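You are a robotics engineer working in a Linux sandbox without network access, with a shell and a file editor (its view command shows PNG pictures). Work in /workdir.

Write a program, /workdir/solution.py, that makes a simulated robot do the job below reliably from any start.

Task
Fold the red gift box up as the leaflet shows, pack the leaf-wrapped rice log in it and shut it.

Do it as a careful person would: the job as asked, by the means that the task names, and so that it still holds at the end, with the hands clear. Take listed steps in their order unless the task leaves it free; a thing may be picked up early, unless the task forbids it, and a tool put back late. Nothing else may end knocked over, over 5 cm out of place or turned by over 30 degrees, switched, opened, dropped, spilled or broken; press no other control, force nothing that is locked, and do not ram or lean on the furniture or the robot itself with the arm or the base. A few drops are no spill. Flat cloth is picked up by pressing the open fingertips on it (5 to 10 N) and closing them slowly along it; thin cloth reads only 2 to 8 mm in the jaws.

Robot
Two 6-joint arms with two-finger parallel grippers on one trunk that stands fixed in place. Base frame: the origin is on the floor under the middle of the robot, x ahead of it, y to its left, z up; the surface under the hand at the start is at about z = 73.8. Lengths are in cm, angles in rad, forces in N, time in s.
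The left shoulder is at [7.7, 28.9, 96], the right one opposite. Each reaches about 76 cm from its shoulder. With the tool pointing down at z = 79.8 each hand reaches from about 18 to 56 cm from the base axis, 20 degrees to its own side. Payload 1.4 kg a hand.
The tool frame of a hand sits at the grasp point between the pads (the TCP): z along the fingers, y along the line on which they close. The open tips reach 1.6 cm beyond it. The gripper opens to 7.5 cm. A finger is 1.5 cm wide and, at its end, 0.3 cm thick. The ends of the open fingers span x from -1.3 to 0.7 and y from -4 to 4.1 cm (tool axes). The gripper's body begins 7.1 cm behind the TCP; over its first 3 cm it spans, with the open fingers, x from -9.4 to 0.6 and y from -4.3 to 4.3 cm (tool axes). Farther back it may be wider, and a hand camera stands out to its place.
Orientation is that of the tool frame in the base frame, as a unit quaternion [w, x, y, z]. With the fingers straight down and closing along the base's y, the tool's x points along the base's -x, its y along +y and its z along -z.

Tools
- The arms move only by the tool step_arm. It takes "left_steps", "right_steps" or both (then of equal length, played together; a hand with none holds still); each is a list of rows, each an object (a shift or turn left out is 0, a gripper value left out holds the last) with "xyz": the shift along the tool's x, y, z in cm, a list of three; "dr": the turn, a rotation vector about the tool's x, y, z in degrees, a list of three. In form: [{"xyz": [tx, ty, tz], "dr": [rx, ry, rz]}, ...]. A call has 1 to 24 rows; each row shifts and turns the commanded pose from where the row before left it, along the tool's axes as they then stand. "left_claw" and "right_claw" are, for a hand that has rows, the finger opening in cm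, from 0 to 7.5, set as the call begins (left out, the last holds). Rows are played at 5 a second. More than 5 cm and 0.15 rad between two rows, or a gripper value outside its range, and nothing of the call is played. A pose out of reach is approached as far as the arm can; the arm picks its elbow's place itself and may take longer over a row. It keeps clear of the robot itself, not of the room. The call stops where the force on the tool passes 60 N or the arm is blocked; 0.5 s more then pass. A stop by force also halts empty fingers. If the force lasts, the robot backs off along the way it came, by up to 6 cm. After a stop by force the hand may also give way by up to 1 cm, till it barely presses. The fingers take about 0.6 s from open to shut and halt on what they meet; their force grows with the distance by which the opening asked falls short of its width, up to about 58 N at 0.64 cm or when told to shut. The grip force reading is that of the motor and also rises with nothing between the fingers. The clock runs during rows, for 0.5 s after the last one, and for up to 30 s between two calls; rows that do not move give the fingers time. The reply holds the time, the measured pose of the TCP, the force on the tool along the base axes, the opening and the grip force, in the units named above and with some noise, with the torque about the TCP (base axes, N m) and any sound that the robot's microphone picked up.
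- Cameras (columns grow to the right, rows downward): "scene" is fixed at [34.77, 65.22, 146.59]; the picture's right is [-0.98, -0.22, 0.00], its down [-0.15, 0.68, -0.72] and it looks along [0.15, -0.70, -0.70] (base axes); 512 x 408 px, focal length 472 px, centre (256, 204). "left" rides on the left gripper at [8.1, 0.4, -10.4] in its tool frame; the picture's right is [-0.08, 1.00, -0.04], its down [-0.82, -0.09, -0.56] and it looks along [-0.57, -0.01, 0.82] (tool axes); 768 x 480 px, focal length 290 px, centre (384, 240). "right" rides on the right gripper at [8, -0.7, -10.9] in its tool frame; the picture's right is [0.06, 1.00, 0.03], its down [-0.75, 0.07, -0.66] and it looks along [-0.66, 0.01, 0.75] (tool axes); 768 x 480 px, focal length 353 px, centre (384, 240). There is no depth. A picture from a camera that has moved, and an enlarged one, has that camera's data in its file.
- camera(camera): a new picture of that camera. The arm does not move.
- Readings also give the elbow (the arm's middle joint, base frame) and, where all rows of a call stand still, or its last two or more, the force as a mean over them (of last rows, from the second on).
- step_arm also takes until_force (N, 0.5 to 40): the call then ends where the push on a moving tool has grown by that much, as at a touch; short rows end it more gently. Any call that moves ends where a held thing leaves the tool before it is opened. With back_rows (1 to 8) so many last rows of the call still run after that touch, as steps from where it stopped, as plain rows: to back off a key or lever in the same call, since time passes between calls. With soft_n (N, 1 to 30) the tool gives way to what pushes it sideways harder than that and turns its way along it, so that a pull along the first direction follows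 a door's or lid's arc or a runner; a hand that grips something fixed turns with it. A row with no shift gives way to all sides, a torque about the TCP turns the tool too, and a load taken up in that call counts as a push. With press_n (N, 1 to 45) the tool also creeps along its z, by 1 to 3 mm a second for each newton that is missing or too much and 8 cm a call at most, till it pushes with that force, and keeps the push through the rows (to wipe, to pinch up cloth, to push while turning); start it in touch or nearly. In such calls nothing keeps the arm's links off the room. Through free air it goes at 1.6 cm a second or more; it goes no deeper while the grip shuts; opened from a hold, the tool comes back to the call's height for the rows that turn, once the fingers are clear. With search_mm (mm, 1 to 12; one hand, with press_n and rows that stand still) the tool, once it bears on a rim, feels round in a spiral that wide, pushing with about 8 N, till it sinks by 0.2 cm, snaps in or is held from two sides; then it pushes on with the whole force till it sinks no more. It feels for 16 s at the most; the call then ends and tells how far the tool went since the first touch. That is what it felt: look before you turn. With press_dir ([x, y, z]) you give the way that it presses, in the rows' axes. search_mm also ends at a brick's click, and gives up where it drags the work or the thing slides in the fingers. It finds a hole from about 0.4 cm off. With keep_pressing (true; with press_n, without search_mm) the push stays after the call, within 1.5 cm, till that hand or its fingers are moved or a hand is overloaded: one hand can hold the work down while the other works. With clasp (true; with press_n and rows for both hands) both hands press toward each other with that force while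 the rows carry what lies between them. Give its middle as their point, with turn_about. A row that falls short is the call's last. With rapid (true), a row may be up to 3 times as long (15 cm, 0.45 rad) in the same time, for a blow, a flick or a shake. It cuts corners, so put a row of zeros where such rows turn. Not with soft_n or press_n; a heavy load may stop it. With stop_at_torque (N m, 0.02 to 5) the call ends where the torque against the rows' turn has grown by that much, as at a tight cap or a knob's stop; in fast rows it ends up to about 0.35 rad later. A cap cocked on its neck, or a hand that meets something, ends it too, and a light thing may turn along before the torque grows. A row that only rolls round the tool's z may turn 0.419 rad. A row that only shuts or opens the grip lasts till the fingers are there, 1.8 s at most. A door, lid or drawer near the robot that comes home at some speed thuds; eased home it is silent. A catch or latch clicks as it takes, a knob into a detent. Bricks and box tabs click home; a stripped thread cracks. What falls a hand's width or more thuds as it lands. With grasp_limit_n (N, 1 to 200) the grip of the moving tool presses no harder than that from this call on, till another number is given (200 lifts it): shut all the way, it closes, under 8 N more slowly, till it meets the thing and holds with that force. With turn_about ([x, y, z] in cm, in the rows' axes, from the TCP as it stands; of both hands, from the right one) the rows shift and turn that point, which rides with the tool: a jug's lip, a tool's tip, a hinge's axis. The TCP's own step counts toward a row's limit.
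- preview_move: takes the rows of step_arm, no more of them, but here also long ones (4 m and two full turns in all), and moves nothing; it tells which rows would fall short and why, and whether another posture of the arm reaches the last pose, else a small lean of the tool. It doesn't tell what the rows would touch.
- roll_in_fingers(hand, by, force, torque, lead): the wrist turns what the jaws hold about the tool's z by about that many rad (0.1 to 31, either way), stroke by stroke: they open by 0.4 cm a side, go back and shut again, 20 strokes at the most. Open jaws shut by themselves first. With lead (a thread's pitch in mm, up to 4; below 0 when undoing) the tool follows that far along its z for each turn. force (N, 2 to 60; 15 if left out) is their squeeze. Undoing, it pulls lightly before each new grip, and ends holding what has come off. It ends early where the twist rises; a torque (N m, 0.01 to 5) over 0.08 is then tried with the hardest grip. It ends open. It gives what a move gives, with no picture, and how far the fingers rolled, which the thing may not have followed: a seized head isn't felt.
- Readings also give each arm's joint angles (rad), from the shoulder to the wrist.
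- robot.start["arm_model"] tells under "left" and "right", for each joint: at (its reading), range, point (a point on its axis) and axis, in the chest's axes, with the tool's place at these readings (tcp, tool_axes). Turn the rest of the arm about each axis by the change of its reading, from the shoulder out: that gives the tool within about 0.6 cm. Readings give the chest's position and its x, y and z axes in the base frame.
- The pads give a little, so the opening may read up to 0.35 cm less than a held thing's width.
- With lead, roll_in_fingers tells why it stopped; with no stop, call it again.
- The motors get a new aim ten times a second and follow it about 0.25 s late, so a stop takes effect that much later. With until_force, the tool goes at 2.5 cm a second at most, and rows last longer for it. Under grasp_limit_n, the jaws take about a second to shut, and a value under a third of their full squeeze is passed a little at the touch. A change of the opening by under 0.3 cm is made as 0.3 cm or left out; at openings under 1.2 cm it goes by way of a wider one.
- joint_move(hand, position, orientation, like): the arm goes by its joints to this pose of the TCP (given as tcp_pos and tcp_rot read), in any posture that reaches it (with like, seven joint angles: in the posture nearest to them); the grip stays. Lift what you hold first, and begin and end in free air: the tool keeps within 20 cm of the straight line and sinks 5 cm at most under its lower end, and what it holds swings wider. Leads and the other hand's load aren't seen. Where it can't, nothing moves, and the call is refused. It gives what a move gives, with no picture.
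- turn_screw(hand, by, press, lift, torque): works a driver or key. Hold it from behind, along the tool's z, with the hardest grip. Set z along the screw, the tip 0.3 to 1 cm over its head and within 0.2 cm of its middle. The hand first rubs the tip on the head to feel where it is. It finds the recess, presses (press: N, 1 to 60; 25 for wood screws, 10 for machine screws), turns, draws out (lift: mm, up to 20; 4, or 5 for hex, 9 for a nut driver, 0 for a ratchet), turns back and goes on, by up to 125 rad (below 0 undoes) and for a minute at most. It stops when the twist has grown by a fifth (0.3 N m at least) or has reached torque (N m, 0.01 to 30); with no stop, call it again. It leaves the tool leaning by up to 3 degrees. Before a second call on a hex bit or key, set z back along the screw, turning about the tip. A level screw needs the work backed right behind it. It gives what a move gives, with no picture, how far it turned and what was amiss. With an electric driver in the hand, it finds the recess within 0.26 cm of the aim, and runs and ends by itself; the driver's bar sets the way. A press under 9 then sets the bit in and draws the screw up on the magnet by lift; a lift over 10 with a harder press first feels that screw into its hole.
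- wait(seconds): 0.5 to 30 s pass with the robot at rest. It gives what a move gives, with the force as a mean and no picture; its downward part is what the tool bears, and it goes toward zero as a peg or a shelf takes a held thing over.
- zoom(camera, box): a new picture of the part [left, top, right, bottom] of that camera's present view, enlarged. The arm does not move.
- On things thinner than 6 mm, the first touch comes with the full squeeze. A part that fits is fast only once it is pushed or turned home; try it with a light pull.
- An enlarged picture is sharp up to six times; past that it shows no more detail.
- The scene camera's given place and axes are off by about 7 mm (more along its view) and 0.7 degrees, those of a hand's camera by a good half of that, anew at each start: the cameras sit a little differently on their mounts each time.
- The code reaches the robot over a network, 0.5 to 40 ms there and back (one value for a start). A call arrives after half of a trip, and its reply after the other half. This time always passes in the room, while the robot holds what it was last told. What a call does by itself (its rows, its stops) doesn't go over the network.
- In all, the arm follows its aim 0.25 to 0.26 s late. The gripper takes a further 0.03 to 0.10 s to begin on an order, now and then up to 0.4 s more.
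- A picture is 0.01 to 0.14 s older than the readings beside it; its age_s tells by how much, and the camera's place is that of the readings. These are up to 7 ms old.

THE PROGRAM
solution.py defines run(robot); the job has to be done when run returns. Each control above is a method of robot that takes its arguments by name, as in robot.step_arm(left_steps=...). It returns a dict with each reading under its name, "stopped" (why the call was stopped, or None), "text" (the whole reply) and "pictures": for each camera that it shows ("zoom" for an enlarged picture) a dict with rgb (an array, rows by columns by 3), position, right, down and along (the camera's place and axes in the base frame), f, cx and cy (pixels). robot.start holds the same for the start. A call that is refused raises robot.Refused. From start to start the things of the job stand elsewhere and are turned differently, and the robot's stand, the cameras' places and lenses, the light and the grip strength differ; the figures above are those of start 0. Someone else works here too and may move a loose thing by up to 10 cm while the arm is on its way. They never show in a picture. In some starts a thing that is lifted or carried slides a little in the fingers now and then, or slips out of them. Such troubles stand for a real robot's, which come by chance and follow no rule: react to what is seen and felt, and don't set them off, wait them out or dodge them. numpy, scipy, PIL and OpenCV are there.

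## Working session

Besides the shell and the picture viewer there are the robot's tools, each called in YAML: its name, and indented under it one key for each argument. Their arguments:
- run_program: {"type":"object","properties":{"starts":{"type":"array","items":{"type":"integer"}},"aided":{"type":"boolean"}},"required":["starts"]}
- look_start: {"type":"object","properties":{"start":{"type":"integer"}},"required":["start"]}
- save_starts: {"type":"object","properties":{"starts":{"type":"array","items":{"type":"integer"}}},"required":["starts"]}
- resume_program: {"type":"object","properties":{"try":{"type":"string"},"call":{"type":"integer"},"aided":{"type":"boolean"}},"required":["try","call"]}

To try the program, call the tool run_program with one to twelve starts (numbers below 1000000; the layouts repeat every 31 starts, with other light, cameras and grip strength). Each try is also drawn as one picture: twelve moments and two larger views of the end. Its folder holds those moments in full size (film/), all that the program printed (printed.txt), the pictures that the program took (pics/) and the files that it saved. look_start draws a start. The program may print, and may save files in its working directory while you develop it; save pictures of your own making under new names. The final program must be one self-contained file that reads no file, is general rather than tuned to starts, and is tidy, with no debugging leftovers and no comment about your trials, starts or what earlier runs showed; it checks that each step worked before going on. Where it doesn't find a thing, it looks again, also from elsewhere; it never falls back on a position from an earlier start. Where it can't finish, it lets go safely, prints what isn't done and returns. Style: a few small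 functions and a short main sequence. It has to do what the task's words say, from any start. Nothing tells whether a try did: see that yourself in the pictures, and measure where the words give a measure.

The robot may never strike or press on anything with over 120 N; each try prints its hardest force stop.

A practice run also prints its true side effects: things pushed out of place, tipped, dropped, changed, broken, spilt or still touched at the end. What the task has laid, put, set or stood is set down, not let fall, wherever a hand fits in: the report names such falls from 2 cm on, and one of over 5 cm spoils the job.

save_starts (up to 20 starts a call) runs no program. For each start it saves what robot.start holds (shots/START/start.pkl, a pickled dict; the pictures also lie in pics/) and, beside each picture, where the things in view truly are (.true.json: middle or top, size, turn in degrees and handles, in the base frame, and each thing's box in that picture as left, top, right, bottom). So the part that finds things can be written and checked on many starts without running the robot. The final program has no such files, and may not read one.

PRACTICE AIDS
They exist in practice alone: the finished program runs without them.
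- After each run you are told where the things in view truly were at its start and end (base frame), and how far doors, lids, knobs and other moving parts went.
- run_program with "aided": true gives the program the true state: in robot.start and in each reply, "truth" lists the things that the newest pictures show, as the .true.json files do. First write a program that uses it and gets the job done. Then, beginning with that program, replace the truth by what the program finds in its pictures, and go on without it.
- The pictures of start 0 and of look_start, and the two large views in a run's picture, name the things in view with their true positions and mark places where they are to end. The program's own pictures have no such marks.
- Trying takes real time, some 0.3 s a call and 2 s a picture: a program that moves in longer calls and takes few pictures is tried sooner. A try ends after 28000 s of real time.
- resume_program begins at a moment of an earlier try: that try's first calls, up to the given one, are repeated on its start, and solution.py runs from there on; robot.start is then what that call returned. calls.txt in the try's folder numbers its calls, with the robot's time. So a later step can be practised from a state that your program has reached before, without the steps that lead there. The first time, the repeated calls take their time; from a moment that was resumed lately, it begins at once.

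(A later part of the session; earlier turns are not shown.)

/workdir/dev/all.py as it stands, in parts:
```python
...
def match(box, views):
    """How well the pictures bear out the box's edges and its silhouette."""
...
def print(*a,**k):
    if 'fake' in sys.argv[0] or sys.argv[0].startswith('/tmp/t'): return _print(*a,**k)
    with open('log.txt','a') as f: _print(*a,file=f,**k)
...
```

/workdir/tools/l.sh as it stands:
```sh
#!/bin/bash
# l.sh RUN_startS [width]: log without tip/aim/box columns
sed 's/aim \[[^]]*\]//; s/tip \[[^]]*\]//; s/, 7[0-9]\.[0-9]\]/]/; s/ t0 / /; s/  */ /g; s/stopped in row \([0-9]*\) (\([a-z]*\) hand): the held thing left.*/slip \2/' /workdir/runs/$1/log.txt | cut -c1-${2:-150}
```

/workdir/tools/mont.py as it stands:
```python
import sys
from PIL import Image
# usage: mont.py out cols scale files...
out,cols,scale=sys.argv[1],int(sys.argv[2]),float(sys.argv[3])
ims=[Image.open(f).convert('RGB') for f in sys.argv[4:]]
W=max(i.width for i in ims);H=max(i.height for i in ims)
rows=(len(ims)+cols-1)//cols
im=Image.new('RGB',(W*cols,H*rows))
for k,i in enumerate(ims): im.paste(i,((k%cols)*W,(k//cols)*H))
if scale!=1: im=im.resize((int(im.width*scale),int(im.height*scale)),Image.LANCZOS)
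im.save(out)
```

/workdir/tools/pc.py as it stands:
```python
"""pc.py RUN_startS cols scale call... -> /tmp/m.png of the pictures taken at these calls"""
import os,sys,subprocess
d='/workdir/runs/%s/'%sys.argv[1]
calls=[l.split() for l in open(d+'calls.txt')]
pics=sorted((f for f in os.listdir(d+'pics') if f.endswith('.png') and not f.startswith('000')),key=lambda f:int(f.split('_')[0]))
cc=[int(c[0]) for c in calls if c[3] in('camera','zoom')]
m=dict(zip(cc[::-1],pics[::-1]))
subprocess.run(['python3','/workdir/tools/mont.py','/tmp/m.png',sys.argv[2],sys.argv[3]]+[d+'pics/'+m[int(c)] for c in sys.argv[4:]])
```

View /tmp/m.png

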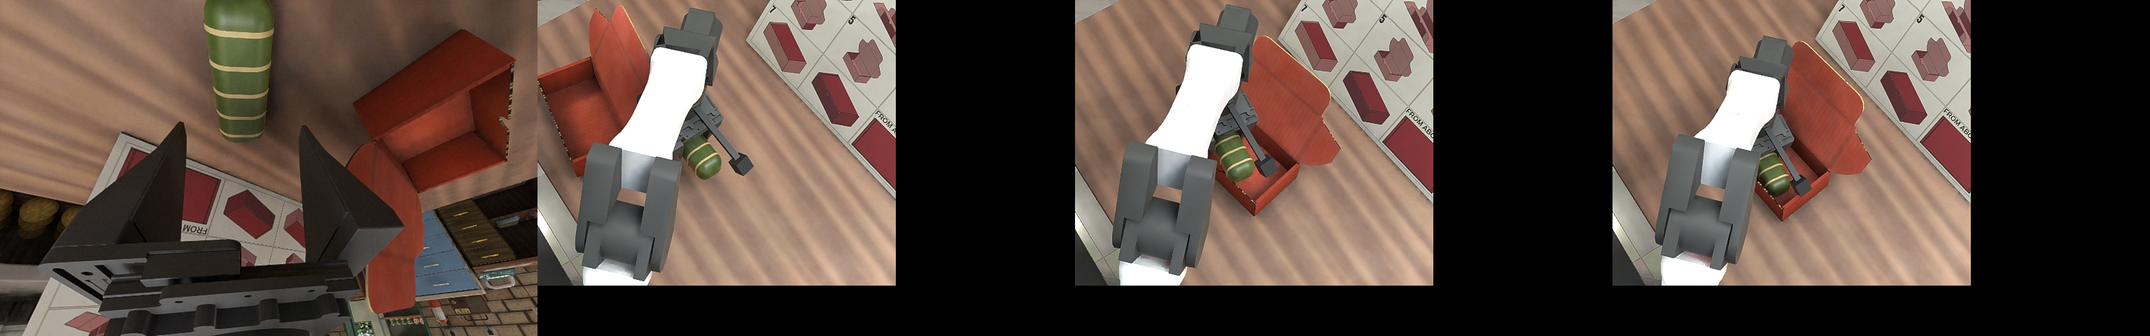

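```bash
cd /workdir && cat > tools/locks.py <<'E'
import re,sys,glob
for d in sorted(glob.glob('/workdir/runs/%s_*'%sys.argv[1])):
    S={}; out=''
    for l in open(d+'/log.txt'):
        for k,v in re.findall(r'(\w+)=(-?\d+)',l): S[k]=int(v)
        if 'SAVED fold_ears' in l: s='L'
        if 'SAVED roll_left' in l: s='R'
        if re.match(r'#\d+ shut ',l): out+='\n%s %s F%d B%d e%d,%d %d'%(d.split('start')[1],s,S['F'],S['B'],S['eF'+s],S['eB'+s],S['t'+s])
        m=re.match(r'#\d+ lean \d+ is \S+ gap \S+ g\d+ z(\S+)',l)
        if m: out+=' %d(%s)'%(S['t'+s],m[1])
        if 'heard: click' in l and 'SAVED pack' not in out: out+=' C'
        m=re.match(r'#\d+ rim \[(.*?)\].* t(\d+)',l)
        if m: out+=' rim %s t%s %d'%(m[1].split()[1],m[2],S['t'+s])
    print(out[1:])
E
python3 tools/locks.py 090; cat > tools/pries.py <<'E'
import re,sys,glob
for d in sorted(glob.glob('/workdir/runs/%s_*'%sys.argv[1])):
    S={}; out=''; cur=last=None
    for l in open(d+'/log.txt'):
        m=re.search(r'pry ([a-z ]+) (-?\d+) \d+ \|\S+ \S+ \S+ F(-?\d+)',l)
        if m:
            cur={'front':'F','tuck':'tuck','left inner':'iL','right inner':'iR'}[m[1]]
            out+=(' | '+cur if cur!=last else '')+' '+('H' if int(m[3])>16 else ''); last=cur
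        for k,v in re.findall(r'(\w+)=(-?\d+)',l): S[k]=int(v)
        if 'survey' in l and cur: out+=str(S.get(cur,0)); cur=None
    print(d.split('start')[1],out)
E
python3 tools/pries.py 090
```

```text
0 L F88 B89 e90,90 74 75(1.7) 78(1.5) 83(1.1) C 93(0.8) rim -0.05 t3 98
0 R F88 B89 e90,90 75 76(1.7) 80(1.5) C 88(1.2) rim 0.11 t0 96
1 L F87 B89 e90,90 74 74(1.9) 78(1.8) 86(1.4) C 94(1.2) rim 0.01 t0 96
1 R F88 B89 e90,90 73 74(2.0) 78(2.0) 87(1.5) C 95(1.3) rim 0.09 t0 95
13 L F86 B90 e90,90 77 77(1.4) 82(1.2) C 89(0.8) rim -0.02 t0 95
13 R F90 B90 e90,90 55 56(1.5) 60(1.3) 69(1.0) 78(0.5) C 89(0.4) rim 0.1 t2 98
17 L F86 B88 e90,90 72 73(1.7) 77(1.6) 83(1.3) C 92(0.8) rim 0.02 t0 95
17 R F90 B88 e90,90 52 54(1.4) 58(1.2) 66(0.9) 78(0.5) 86(0.2) C 90(0.2) rim -1.92 t34 97
19 L F87 B89 e90,90 72 73(1.8) 77(1.7) 85(1.2) C 94(1.1) rim 0.06 t0 96
19 R F88 B89 e90,90 54 55(1.6) 58(1.5) 66(1.2) 76(0.9) 86(0.9) C 89(0.9) rim 0.16 t0 94
2 L F86 B89 e90,90 74 75(2.1) 79(2.1) 85(1.5) C 94(1.5) rim -0.14 t0 95
2 R F88 B89 e90,90 75 75(2.0) 80(1.8) C 87(1.6) rim -0.01 t0 95
21 L F88 B89 e90,90 73 74(2.1) 78(2.1) 85(1.6) C 94(1.4) rim 0.01 t0 95
21 R F88 B89 e90,90 75 76(2.1) 80(1.9) 87(1.6) C 96(1.2) rim 0.01 t0 95

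3 L F88 B89 e90,90 75 76(1.9) 80(1.7) 86(1.3) C 95(1.1) rim 0.08 t0 96
3 R F89 B89 e90,90 75 76(1.6) 80(1.5) C 88(1.2) rim 0.06 t0 96
7 L F86 B90 e90,90 52 55(1.5) 57(1.5) 61(1.1) 64(0.9) 65(0.8) 66(0.8)
0  | F H6 16 42 70 | tuck H12 | iL H7 14 | iR H7 11
1  | F H4 H14 42 71 | tuck H10 26 | iL H0 H5 H16 | iR H9
13  | F H3 H12 36 76 | tuck H4 H19 | iL H4 H15 | iR H4 H11 16
17  | F H4 H11 38 74 | tuck H6 5 5 7 7 19 | iL H4 H16 | iR H8 17
19  | F H5 H7 7 29 75 | tuck H6 16 | iL H11 | iR H4 H13
2  | F H12 14 40 71 | tuck H18 | iL H9 | iR H0 H10
21  | F H8 16 33 54 83 | tuck H18 | iL H12 | iR H12
27 
3  | F H8 35 59 84 | tuck H12 27 | iL H9 10 19 | iR H8 11 19
7  | F H0 H7 7 32 80 | tuck 0 0 0 0 0 0 H0 0 0 H2 2 2 H9 | iL H0 H0 H0 H5 H6 5 H5 H6 13 | iR H0 H3 H12 22
```

```bash
cd /workdir && cat > tools/turns.py <<'E'
import re,sys,glob
for d in sorted(glob.glob('/workdir/runs/%s*'%sys.argv[1])):
    S={}; out=''; s=None
    for l in open(d+'/log.txt'):
        for k,v in re.findall(r'(\w+)=(-?\d+)',l): S[k]=int(v)
        if 'SAVED fold_ears' in l or s is None: s='L'
        if 'SAVED roll_left' in l: s='R'
        m=re.match(r'#\d+ (\d+\.\d) (-?\d\.\d) tip',l)
        if m:
            if m[1]=='19.0': out+='\n%s %s'%(d.split('start')[1],s)
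            if float(m[1])<10: out+=' %s%d/%d(%s)'%('o%d '%S['o'+s] if S['o'+s]<88 else '',S.get('t'+s,0),S['i'+s],m[2])
    if out: print(out[1:])
E
python3 tools/turns.py 090
```

```text
0 L 3/19(-0.1) 15/36(-0.5) 32/40(-0.0) 58/42(0.1) 77/41(0.2) 100/40(0.2) 103/50(0.4) 92/74(0.1)
0 R 3/15(-0.0) 18/30(-0.4) 41/31(-0.1) 67/30(0.2) 86/29(0.3) 103/33(0.4) 104/48(0.5) 97/67(0.1)
1 L 3/20(0.1) 13/36(-0.1) 26/42(0.2) 51/45(0.2) 69/46(0.4) 92/46(0.3) 101/51(0.4) 96/69(0.0)
1 R 5/16(-0.0) 18/29(-0.2) 36/30(0.2) 63/30(0.3) 82/30(0.4) 102/33(0.3) 103/47(0.5) 97/68(0.1)
13 L 3/19(-0.0) 13/34(-0.3) 26/41(0.2) 52/43(0.3) 72/44(0.3) 95/43(0.2) 102/50(0.2) 74/103(-0.4)
13 R o84 4/27(0.2) 8/36(0.0) 15/52(0.1) 16/79(0.3) 15/99(0.4) 14/124(0.3) 13/140(0.3) 27/136(-0.1)
17 L 3/20(0.0) 13/37(-0.3) 24/44(0.3) 49/47(0.3) 67/48(0.4) 90/49(0.3) 100/53(0.4) 98/67(0.0)
17 R o87 4/23(0.1) 11/36(-0.1) 21/46(0.3) 29/67(0.4) 28/87(0.4) 26/114(0.2) 26/127(0.3) 28/135(0.0)
19 L 3/18(0.1) 14/35(-0.0) 29/40(0.4) 56/41(0.2) 75/41(0.3) 100/41(0.1) 103/50(0.4) 88/80(0.1)
19 R 4/22(0.0) 11/36(0.0) 19/47(0.3) 23/72(0.4) 22/94(0.4) 20/121(0.1) 19/133(0.2) 30/135(-0.2)
2 L 4/16(0.0) 18/30(-0.3) 35/31(0.3) 63/31(0.3) 82/31(0.4) 102/34(0.3) 102/48(0.5) 95/71(0.1)
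2 R 4/16(0.0) 17/31(-0.2) 34/32(0.2) 62/32(0.2) 81/32(0.4) 102/34(0.3) 103/46(0.7) 100/64(0.3)
21 L 5/18(0.0) 21/31(-0.4) 38/32(0.1) 64/32(0.2) 82/32(0.4) 103/34(0.4) 103/48(0.7) 97/68(0.3)
21 R 5/17(0.0) 18/31(-0.3) 37/32(0.0) 64/32(0.1) 82/31(0.4) 103/33(0.3) 103/45(0.7) 102/62(0.3)
3 L 3/23(0.0) 12/39(-0.3) 25/48(0.1) 48/51(0.2) 64/53(0.4) 85/54(0.3) 99/55(0.4) 93/74(0.2)
3 R o87 4/24(-0.0) 11/36(-0.3) 23/47(-0.1) 45/52(0.2) 62/54(0.3) 83/55(0.2) 97/56(0.3) 91/76(-0.1)
7 L 3/21(0.1) 13/38(0.0) 21/50(0.2) 22/77(0.3) 21/98(0.3) 19/122(0.2) 18/136(0.1) 30/134(-0.2)
```

```bash
cd /workdir && python3 tools/pc.py 090_start7 5 0.8 464 473 475 477 479; sed -n 465,473p runs/090_start7/calls.txt | tr '\n' ';'; for s in 0 1 13 17 19 2 21 3 7; do tools/l.sh 090_start$s 200 | grep " 96 push\|leaving" | sed 's/F \[[^]]*\]//; s/\[[^]]*\] box \[[^]]*\]//; s/box \[[^]]*\]//; s/96 push//' | tr '\n' ' '; echo; done
```

```text
465 897.0 s step_arm;466 898.4 s step_arm;467 900.1 s step_arm;468 901.4 s step_arm;469 903.0 s step_arm;470 903.9 s step_arm;471 905.0 s step_arm;472 906.1 s step_arm;473 906.1 s zoom;#274  2.8 far 7.74 a 88  92 B=85 lid=-11 #280 leaving   92 B=120 lid=-45 tuck=4 
#297  3.2 far 7.86 a 87  93 B=85 lid=-10 #303 leaving   93 B=118 lid=-42 tuck=4 
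#238  3.1 far 7.93 a 89  94 B=82 lid=-8 #244 leaving   94 B=110 lid=-33 tuck=3 
#378  3.0 far 7.81 a 84  95 B=78 lid=-4 tuck=2 #384 leaving   95 B=119 lid=-44 
#309  3.1 far 7.91 a 86  98 B=84 lid=-10 tuck=2 #315 leaving   98 B=118 lid=-42 tuck=4 
#725  3.1 far 7.81 a 88  93 B=86 lid=-12 #731 leaving   93 B=120 lid=-45 tuck=4 
#317  3.1 far 7.94 a 87  94 B=84 lid=-9 tuck=2 #323 leaving   94 B=121 lid=-46 
#248  3.3 far 7.98 a 87  94 B=84 lid=-10 #254 leaving   94 B=121 lid=-46 
#473  1.1 far 7.95 a 85  99 B=68 lid=13 tuck=24 #479 leaving   102 B=34 lid=72 tuck=2 #528  3.0 far 7.75 a 96  95 B=98 lid=-26 tuck=2 #534 leaving   95 B=125 lid=-51 tuck=5 
```

View /tmp/m.png

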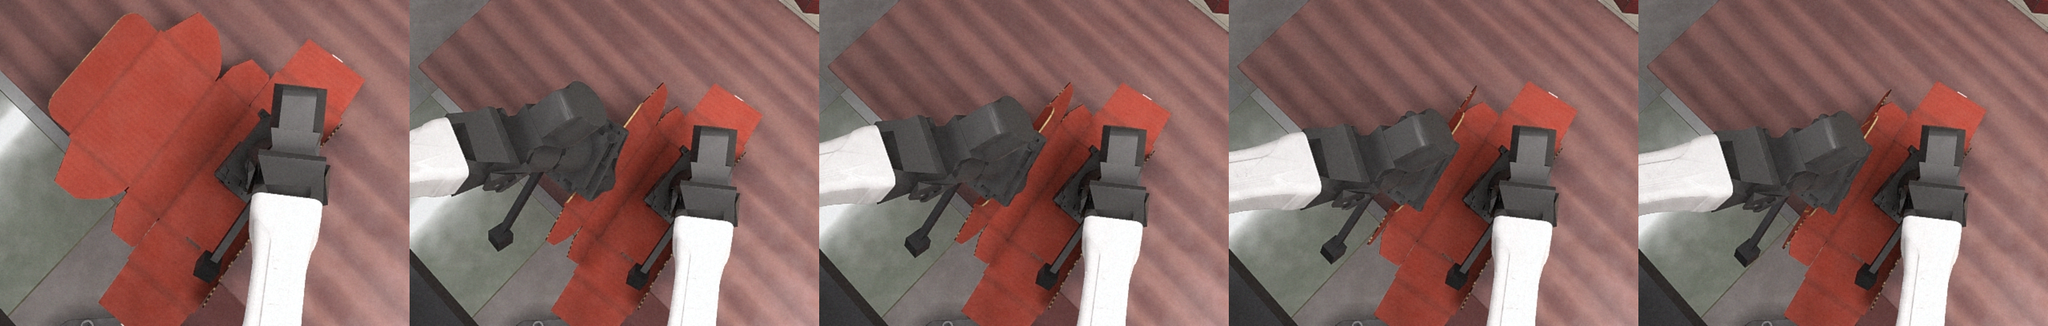

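```bash
cd /workdir && wc -l dev/*.py && cat dev/a_core.py
```

```text
   294 dev/a_core.py
  1746 dev/all.py
   220 dev/b_flat.py
   218 dev/c_box.py
    70 dev/d_things.py
   116 dev/dbg.py
   231 dev/e_moves.py
   269 dev/f_fold.py
    94 dev/g_lid.py
   234 dev/h_steps.py
  3492 total
import contextlib
import functools
import itertools
import re

import cv2
import numpy as np
from scipy.optimize import least_squares, minimize
from scipy.spatial.distance import cdist
from scipy.spatial.transform import Rotation

TABLE_GUESS = 73.8
UP = np.array([0.0, 0.0, 1.0])
TIP = np.array([0.0, 0.0, 1.6])
JOINTS = [0, 1, 3, 4, 5, 6]
SAG = np.radians([0, 0.08, 0.06, 0.6, 0.7, 0.3])
STIFFNESS = np.array([80, 80, 80, 10, 10, 10])
FRICTION_LAG = np.array([6, 8, 10, 10, 6, 7]) / 1000


class Trouble(Exception):
    """A step did not work."""


# ---------------------------------------------------------------- geometry

def vec(*parts):
    return np.array(parts, float)


def unit(v):
    v = np.asarray(v, float)
    return v / (np.linalg.norm(v, axis=-1, keepdims=True) + 1e-12)


def rot(v):
    return cv2.Rodrigues(np.asarray(v, float))[0]


def rotvec(R):
    return Rotation.from_matrix(R).as_rotvec()


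def heading(deg):
    return vec(np.cos(np.radians(deg)), np.sin(np.radians(deg)), 0)


def bearing(v):
    return np.degrees(np.arctan2(v[1], v[0]))


def attitude(camera, lean=0.0, toward=0.0, slant=0.0):
    """Tool axes: fingers down with the camera side at heading `camera`, the wrist swung to that side
    by `slant`, and then all swung by `lean` so that the fingers point toward heading `toward` (degrees)."""
    x = heading(camera)
    return (rot(np.cross(-UP, heading(toward)) * np.radians(lean)) @ rot(np.cross(UP, x) * np.radians(slant))
            @ np.c_[x, np.cross(-UP, x), -UP])


class View:
    """A picture with the place and axes of its camera."""

    def __init__(self, picture):
        self.rgb = picture["rgb"]
        self.smooth = cv2.GaussianBlur(self.rgb.astype(np.float32), (0, 0), 0.7)
        self.f = picture["f"]
        self.centre = vec(picture["cx"], picture["cy"]) - 0.5
        self.p = np.array(picture["position"], float)
        self.R = Rotation.from_matrix(np.c_[picture["right"], picture["down"], picture["along"]]).as_matrix()

    def project(self, points, pose=None):
        p, R = pose or (self.p, self.R)
        d = (points - p) @ R
        return self.centre + self.f * d[..., :2] / np.maximum(d[..., 2:], 0.5)

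    def ray(self, pixel):
        d = (np.asarray(pixel, float) - self.centre) / self.f
        return np.concatenate([d, np.ones(d.shape[:-1] + (1,))], -1) @ self.R.T

    def colours(self, pixels):
        """The colours at a grid of pixels; not a number outside the picture."""
        if not len(pixels):
            return np.zeros(pixels.shape[:2] + (3,))
        return cv2.remap(self.smooth, np.float32(pixels), None, cv2.INTER_LINEAR, borderValue=(np.nan,) * 3)


# -------------------------------------------------------------------- arms

class Arm:
    """One arm. `chain` is what the motors read; `tip` is where the fingertips
    truly are, in a frame that has the table top at z = 0."""

    def __init__(self, start, name):
        model, chest = start["arm_model"][name], np.array(start["chest position"])
        self.name, self.side = name, 1 if name == "left" else -1
        self.zero = np.array(model["at"])[JOINTS]
        self.limits = np.array(model["range"])[JOINTS]
        self.points = np.array(model["point"])[JOINTS] + chest
        self.axes = unit(np.array(model["axis"])[JOINTS])
        self.tool = np.array(model["tcp"]) + chest, Rotation.from_matrix(np.array(model["tool_axes"]).T).as_matrix()
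        eye = View(start["pictures"][name])
        self.mount = self.tool[1].T @ (eye.p - self.tool[0]), self.tool[1].T @ eye.R
        self.errors = np.zeros(15)
        self.sightings = []
        self.q = self.aim = self.zero

    def chain(self, q):
        R, t, points, axes = np.eye(3), np.zeros(3), [], []
        for axis, point, turn in zip(self.axes, self.points, q - self.zero):
            points.append(R @ point + t)
            axes.append(R @ axis)
            R = R @ rot(axis * turn)
            t = points[-1] - R @ point
        return R @ self.tool[0] + t, R @ self.tool[1], np.array(points), np.array(axes)

    def inverse(self, p, R, q, limits=None, point=0 * TIP, turn_weight=20):
        """The joint angles that come nearest to a pose of a point of the tool, and by how much they miss it (cm, rad)."""
        weight, (low, high) = np.repeat([1, turn_weight], 3), (self.limits if limits is None else limits).T
        for _ in range(40):
            at, axes_now, points, axes = self.chain(q)
            at = at + axes_now @ point
            miss = np.r_[p - at, cv2.Rodrigues(R @ axes_now.T)[0].ravel()]
            J = np.c_[np.cross(axes, at - points), axes].T * weight[:, None]
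            stuck = step = np.zeros(6)
            for _ in range(2):
                free = np.linalg.solve(J.T @ J + np.diag(1 + stuck), J.T @ (miss * weight) + stuck * step)
                free /= max(1, abs(free).max() / 0.4)
                step = np.clip(free, low - q, high - q)
                stuck = 1e6 * (step != free)
            q = q + step
            if abs(step).max() < 1e-4:
                break
        return q, np.linalg.norm(miss.reshape(2, 3), axis=1)

    def sag(self, q):
        p, R, points, axes = self.chain(q)
        places = np.array([points[0], points[1:3].mean(0), points[2:4].mean(0), 0.2 * points[3] + 0.8 * points[4],
                           points[5] - 3.5 * R[:, 2], p + R @ [-4, 0, -9]])
        weights = vec(0, 14.4, 9.6, 4.6, 3.9, 6.9)
        levers = np.array([weights[j:] @ (places[j:] - points[j]) for j in range(6)]) / 100
        return SAG * (axes * np.cross(levers, -UP)).sum(1)

    def tip(self, q=None, errors=None, sag=None):
        q = self.q if q is None else q
        errors = self.errors if errors is None else errors
        p, R = self.chain(q + errors[:6] + (self.sag(q) if sag is None else sag))[:2]
        return p + errors[6:9] - TABLE_GUESS * UP + R @ TIP, R

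    def eye_in_tool(self, errors):
        return self.mount[0] + errors[9:12] - TIP, rot(errors[12:]) @ self.mount[1]

    def eye(self, q, errors=None, sag=None):
        errors = self.errors if errors is None else errors
        (p, R), (at, axes) = self.tip(q, errors, sag), self.eye_in_tool(errors)
        return p + R @ at, R @ axes

    def reach(self, p, R, seed, margin=0.0, give=0.2):
        """Motor angles that put the fingertips at a point, turned by at most `give` from the given axes, or None."""
        limits, offsets = self.limits + [margin, -margin], self.errors[:6] + self.sag(seed)
        limits[2, 0], q = 0.7, seed + offsets
        for turn_weight in (20, 2) if give else (20,):
            q, miss = self.inverse(p + TABLE_GUESS * UP - self.errors[6:9], R, q, limits + offsets[:, None], TIP, turn_weight)
            if miss[0] < 0.05 + give / turn_weight and miss[1] < 0.003 + give:
                return np.clip(q - self.errors[:6] - self.sag(q - self.errors[:6]), *self.limits.T)
        return None

    def swing(self, start, end):
        """Motor angles along the straight way of the joints."""
        count = 1
        while True:
            track = np.linspace(start, end, count + 1)
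            poses = [self.chain(step)[:2] for step in track]
            size = max(max(np.linalg.norm(a[0] - b[0]) / 4.0, np.linalg.norm(rotvec(a[1].T @ b[1])) / 0.14)
                       for a, b in zip(poses, poses[1:]))
            if size <= 1:
                return list(track[1:])
            count = int(count * size) + 1

    def bulk(self, q):
        """Balls (centre and radius) that enclose the hand and the forearm."""
        p, R, points, _ = self.chain(q + self.errors[:6])
        half = self.opening / 2
        hand = np.array([(x, side * (half + y), z, r) for side in (1, -1) for x, y, z, r in (
            (0, 0, 0.8, 0.9), (-1, 0, -1.4, 1.7), (-2.3, 0.3, -4.2, 2.6))]
            + [(-4.4, 0, -9, 5.6), (-4.4, 0, -15, 5), (8.5, 0, -11, 3.3), (3, 0, -13, 2.5)])
        balls = np.r_[np.c_[p + hand[:, :3] @ R.T, hand[:, 3]], np.c_[np.r_[np.linspace(*points[2:4], 5), points[4:5]], [5] * 6]]
        return balls + np.r_[self.errors[6:9] - TABLE_GUESS * UP, 0]

    def pressing(self, p, R, force, point=None):
        """The pose to aim at so that the soft arm, held back at (p, R), pushes with a force at a point."""
        q = self.reach(p, R, self.aim)
        if q is None:
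            return p, R
        tcp, axes_now, points, axes = self.chain(q)
        levers = tcp + axes_now @ TIP + (0 if point is None else point - p) - points
        return self.tip(q + (axes * np.cross(levers / 100, force)).sum(1) / STIFFNESS)


class Rig:
    """Both arms, the cameras, and what is known of the work."""
    holder = box = goal = edge = centre = log_spot = None

    def __init__(self, robot):
        self.robot = robot
        self.arms = self.left, self.right = [Arm(robot.start, name) for name in ("left", "right")]
        self.scene = View(robot.start["pictures"]["scene"])
        self.scene.p = self.scene.p - TABLE_GUESS * UP
        self.things = {}
        self.note(robot.start)

    def note(self, reply):
        self.reply = reply
        for arm in self.arms:
            w, x, y, z = reply[arm.name + "_tcp_rot"]
            arm.q = arm.inverse(np.array(reply[arm.name + "_tcp_pos"]), Rotation.from_quat([x, y, z, w]).as_matrix(),
                                np.array(reply[arm.name + "_joint angles"])[JOINTS])[0]
            arm.force = np.array(reply[arm.name + "_contact_force"])
            arm.opening = reply[arm.name + "_grip_width"]

    def play(self, tracks, claws=None, **options):
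        """Run each arm through its list of motor angles, one row each."""
        count = max(len(track) for track in tracks.values())
        for first in range(0, count, 24):
            call = dict(options)
            for arm, track in tracks.items():
                rows = call[arm.name + "_steps"] = []
                for i in range(first, min(first + 24, count)):
                    p, R = arm.chain(arm.aim)[:2]
                    arm.aim = track[min(i, len(track) - 1)]
                    to, axes = arm.chain(arm.aim)[:2]
                    rows.append({"xyz": (R.T @ (to - p)).tolist(), "dr": np.degrees(rotvec(R.T @ axes)).tolist()})
                if (claws or {}).get(arm) is not None:
                    call[arm.name + "_claw"] = float(claws[arm])
            self.note(self.robot.step_arm(**call))
            why = self.reply["stopped"] or ""
            if why or "out of reach" in self.reply["text"]:
                for arm in self.arms:
                    self.anchor(arm, arm.q if arm in tracks else arm.aim)
                slip = re.search(r"row (\d+).*left the tool", why)
                rest = slip and {arm: track[first + int(slip[1]) - 1:] or track[-1:] for arm, track in tracks.items()}
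                return slip and self.play({arm: arm.swing(arm.aim, t[0]) + t[1:] for arm, t in rest.items()}, claws, **options)
        return True

    def anchor(self, arm, q):
        """Rows are relative and may be cut short: give the arm a known aim again."""
        arm.aim = np.clip(q, *(arm.limits + [0.01, -0.01]).T)
        p, R = arm.chain(arm.aim)[:2]
        try:
            self.note(self.robot.joint_move(hand=arm.name, position=p.tolist(), like=np.insert(arm.aim, 2, 0).tolist(),
                                            orientation=np.roll(Rotation.from_matrix(R).as_quat(), 1).tolist()))
        except self.robot.Refused as refusal:
            print(f"The {arm.name} arm's aim stays uncertain: {refusal}")

    def track(self, arm, poses, pace=2.5):
        """Motor angles along straight lines through fingertip poses, each joint leading by what friction holds it back."""
        q, track = arm.q, [arm.aim]
        p, R = arm.tip(arm.aim)
        for to, axes in poses:
            axes = R if axes is None else axes
            turn = rotvec(axes @ R.T)
            count = int(max(np.linalg.norm(to - p) / pace, np.linalg.norm(turn) / 0.13)) + 1
            for share in np.arange(1, count + 1) / count:
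                before, q = q, arm.reach(p + (to - p) * share, rot(turn * share) @ R, q)
                if q is None:
                    raise Trouble(f"the {arm.name} hand cannot reach {np.round(to, 1)}")
                track += arm.swing(track[-1], np.clip(q + FRICTION_LAG * np.tanh((q - before) / 0.005), *arm.limits.T))
            p, R = to, axes
        return track[1:]

    def move(self, arm, poses, pace=2.5, claw=None, rest=0, **options):
        track = self.track(arm, poses, pace)
        return self.play({arm: track + track[-1:] * rest}, {arm: claw}, **options)

    def grip(self, arm, claw, rows=1, **options):
        return self.play({arm: [arm.aim] * rows}, {arm: claw}, **options)

    def look(self, arm):
        view = View(self.robot.camera(camera=arm.name)["pictures"][arm.name])
        R = view.R @ arm.mount[1].T
        view.q = arm.inverse(view.p - R @ arm.mount[0], R, arm.q)[0]
        view.p, view.R = arm.eye(view.q)
        return view

    def overview(self, points=None):
        """The scene camera's picture, enlarged round the given points."""
        if points is None:
            view = View(self.robot.camera(camera="scene")["pictures"]["scene"])
        else:
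            pixels, size = self.scene.project(points), self.scene.rgb.shape[1::-1]
            box = np.r_[np.clip(pixels.min(0) - 8, 0, np.subtract(size, 40)), np.clip(pixels.max(0) + 8, 40, size)]
            view = View(self.robot.zoom(camera="scene", box=[int(b) for b in box])["pictures"]["zoom"])
        view.p, view.R = self.scene.p, self.scene.R
        return view
```

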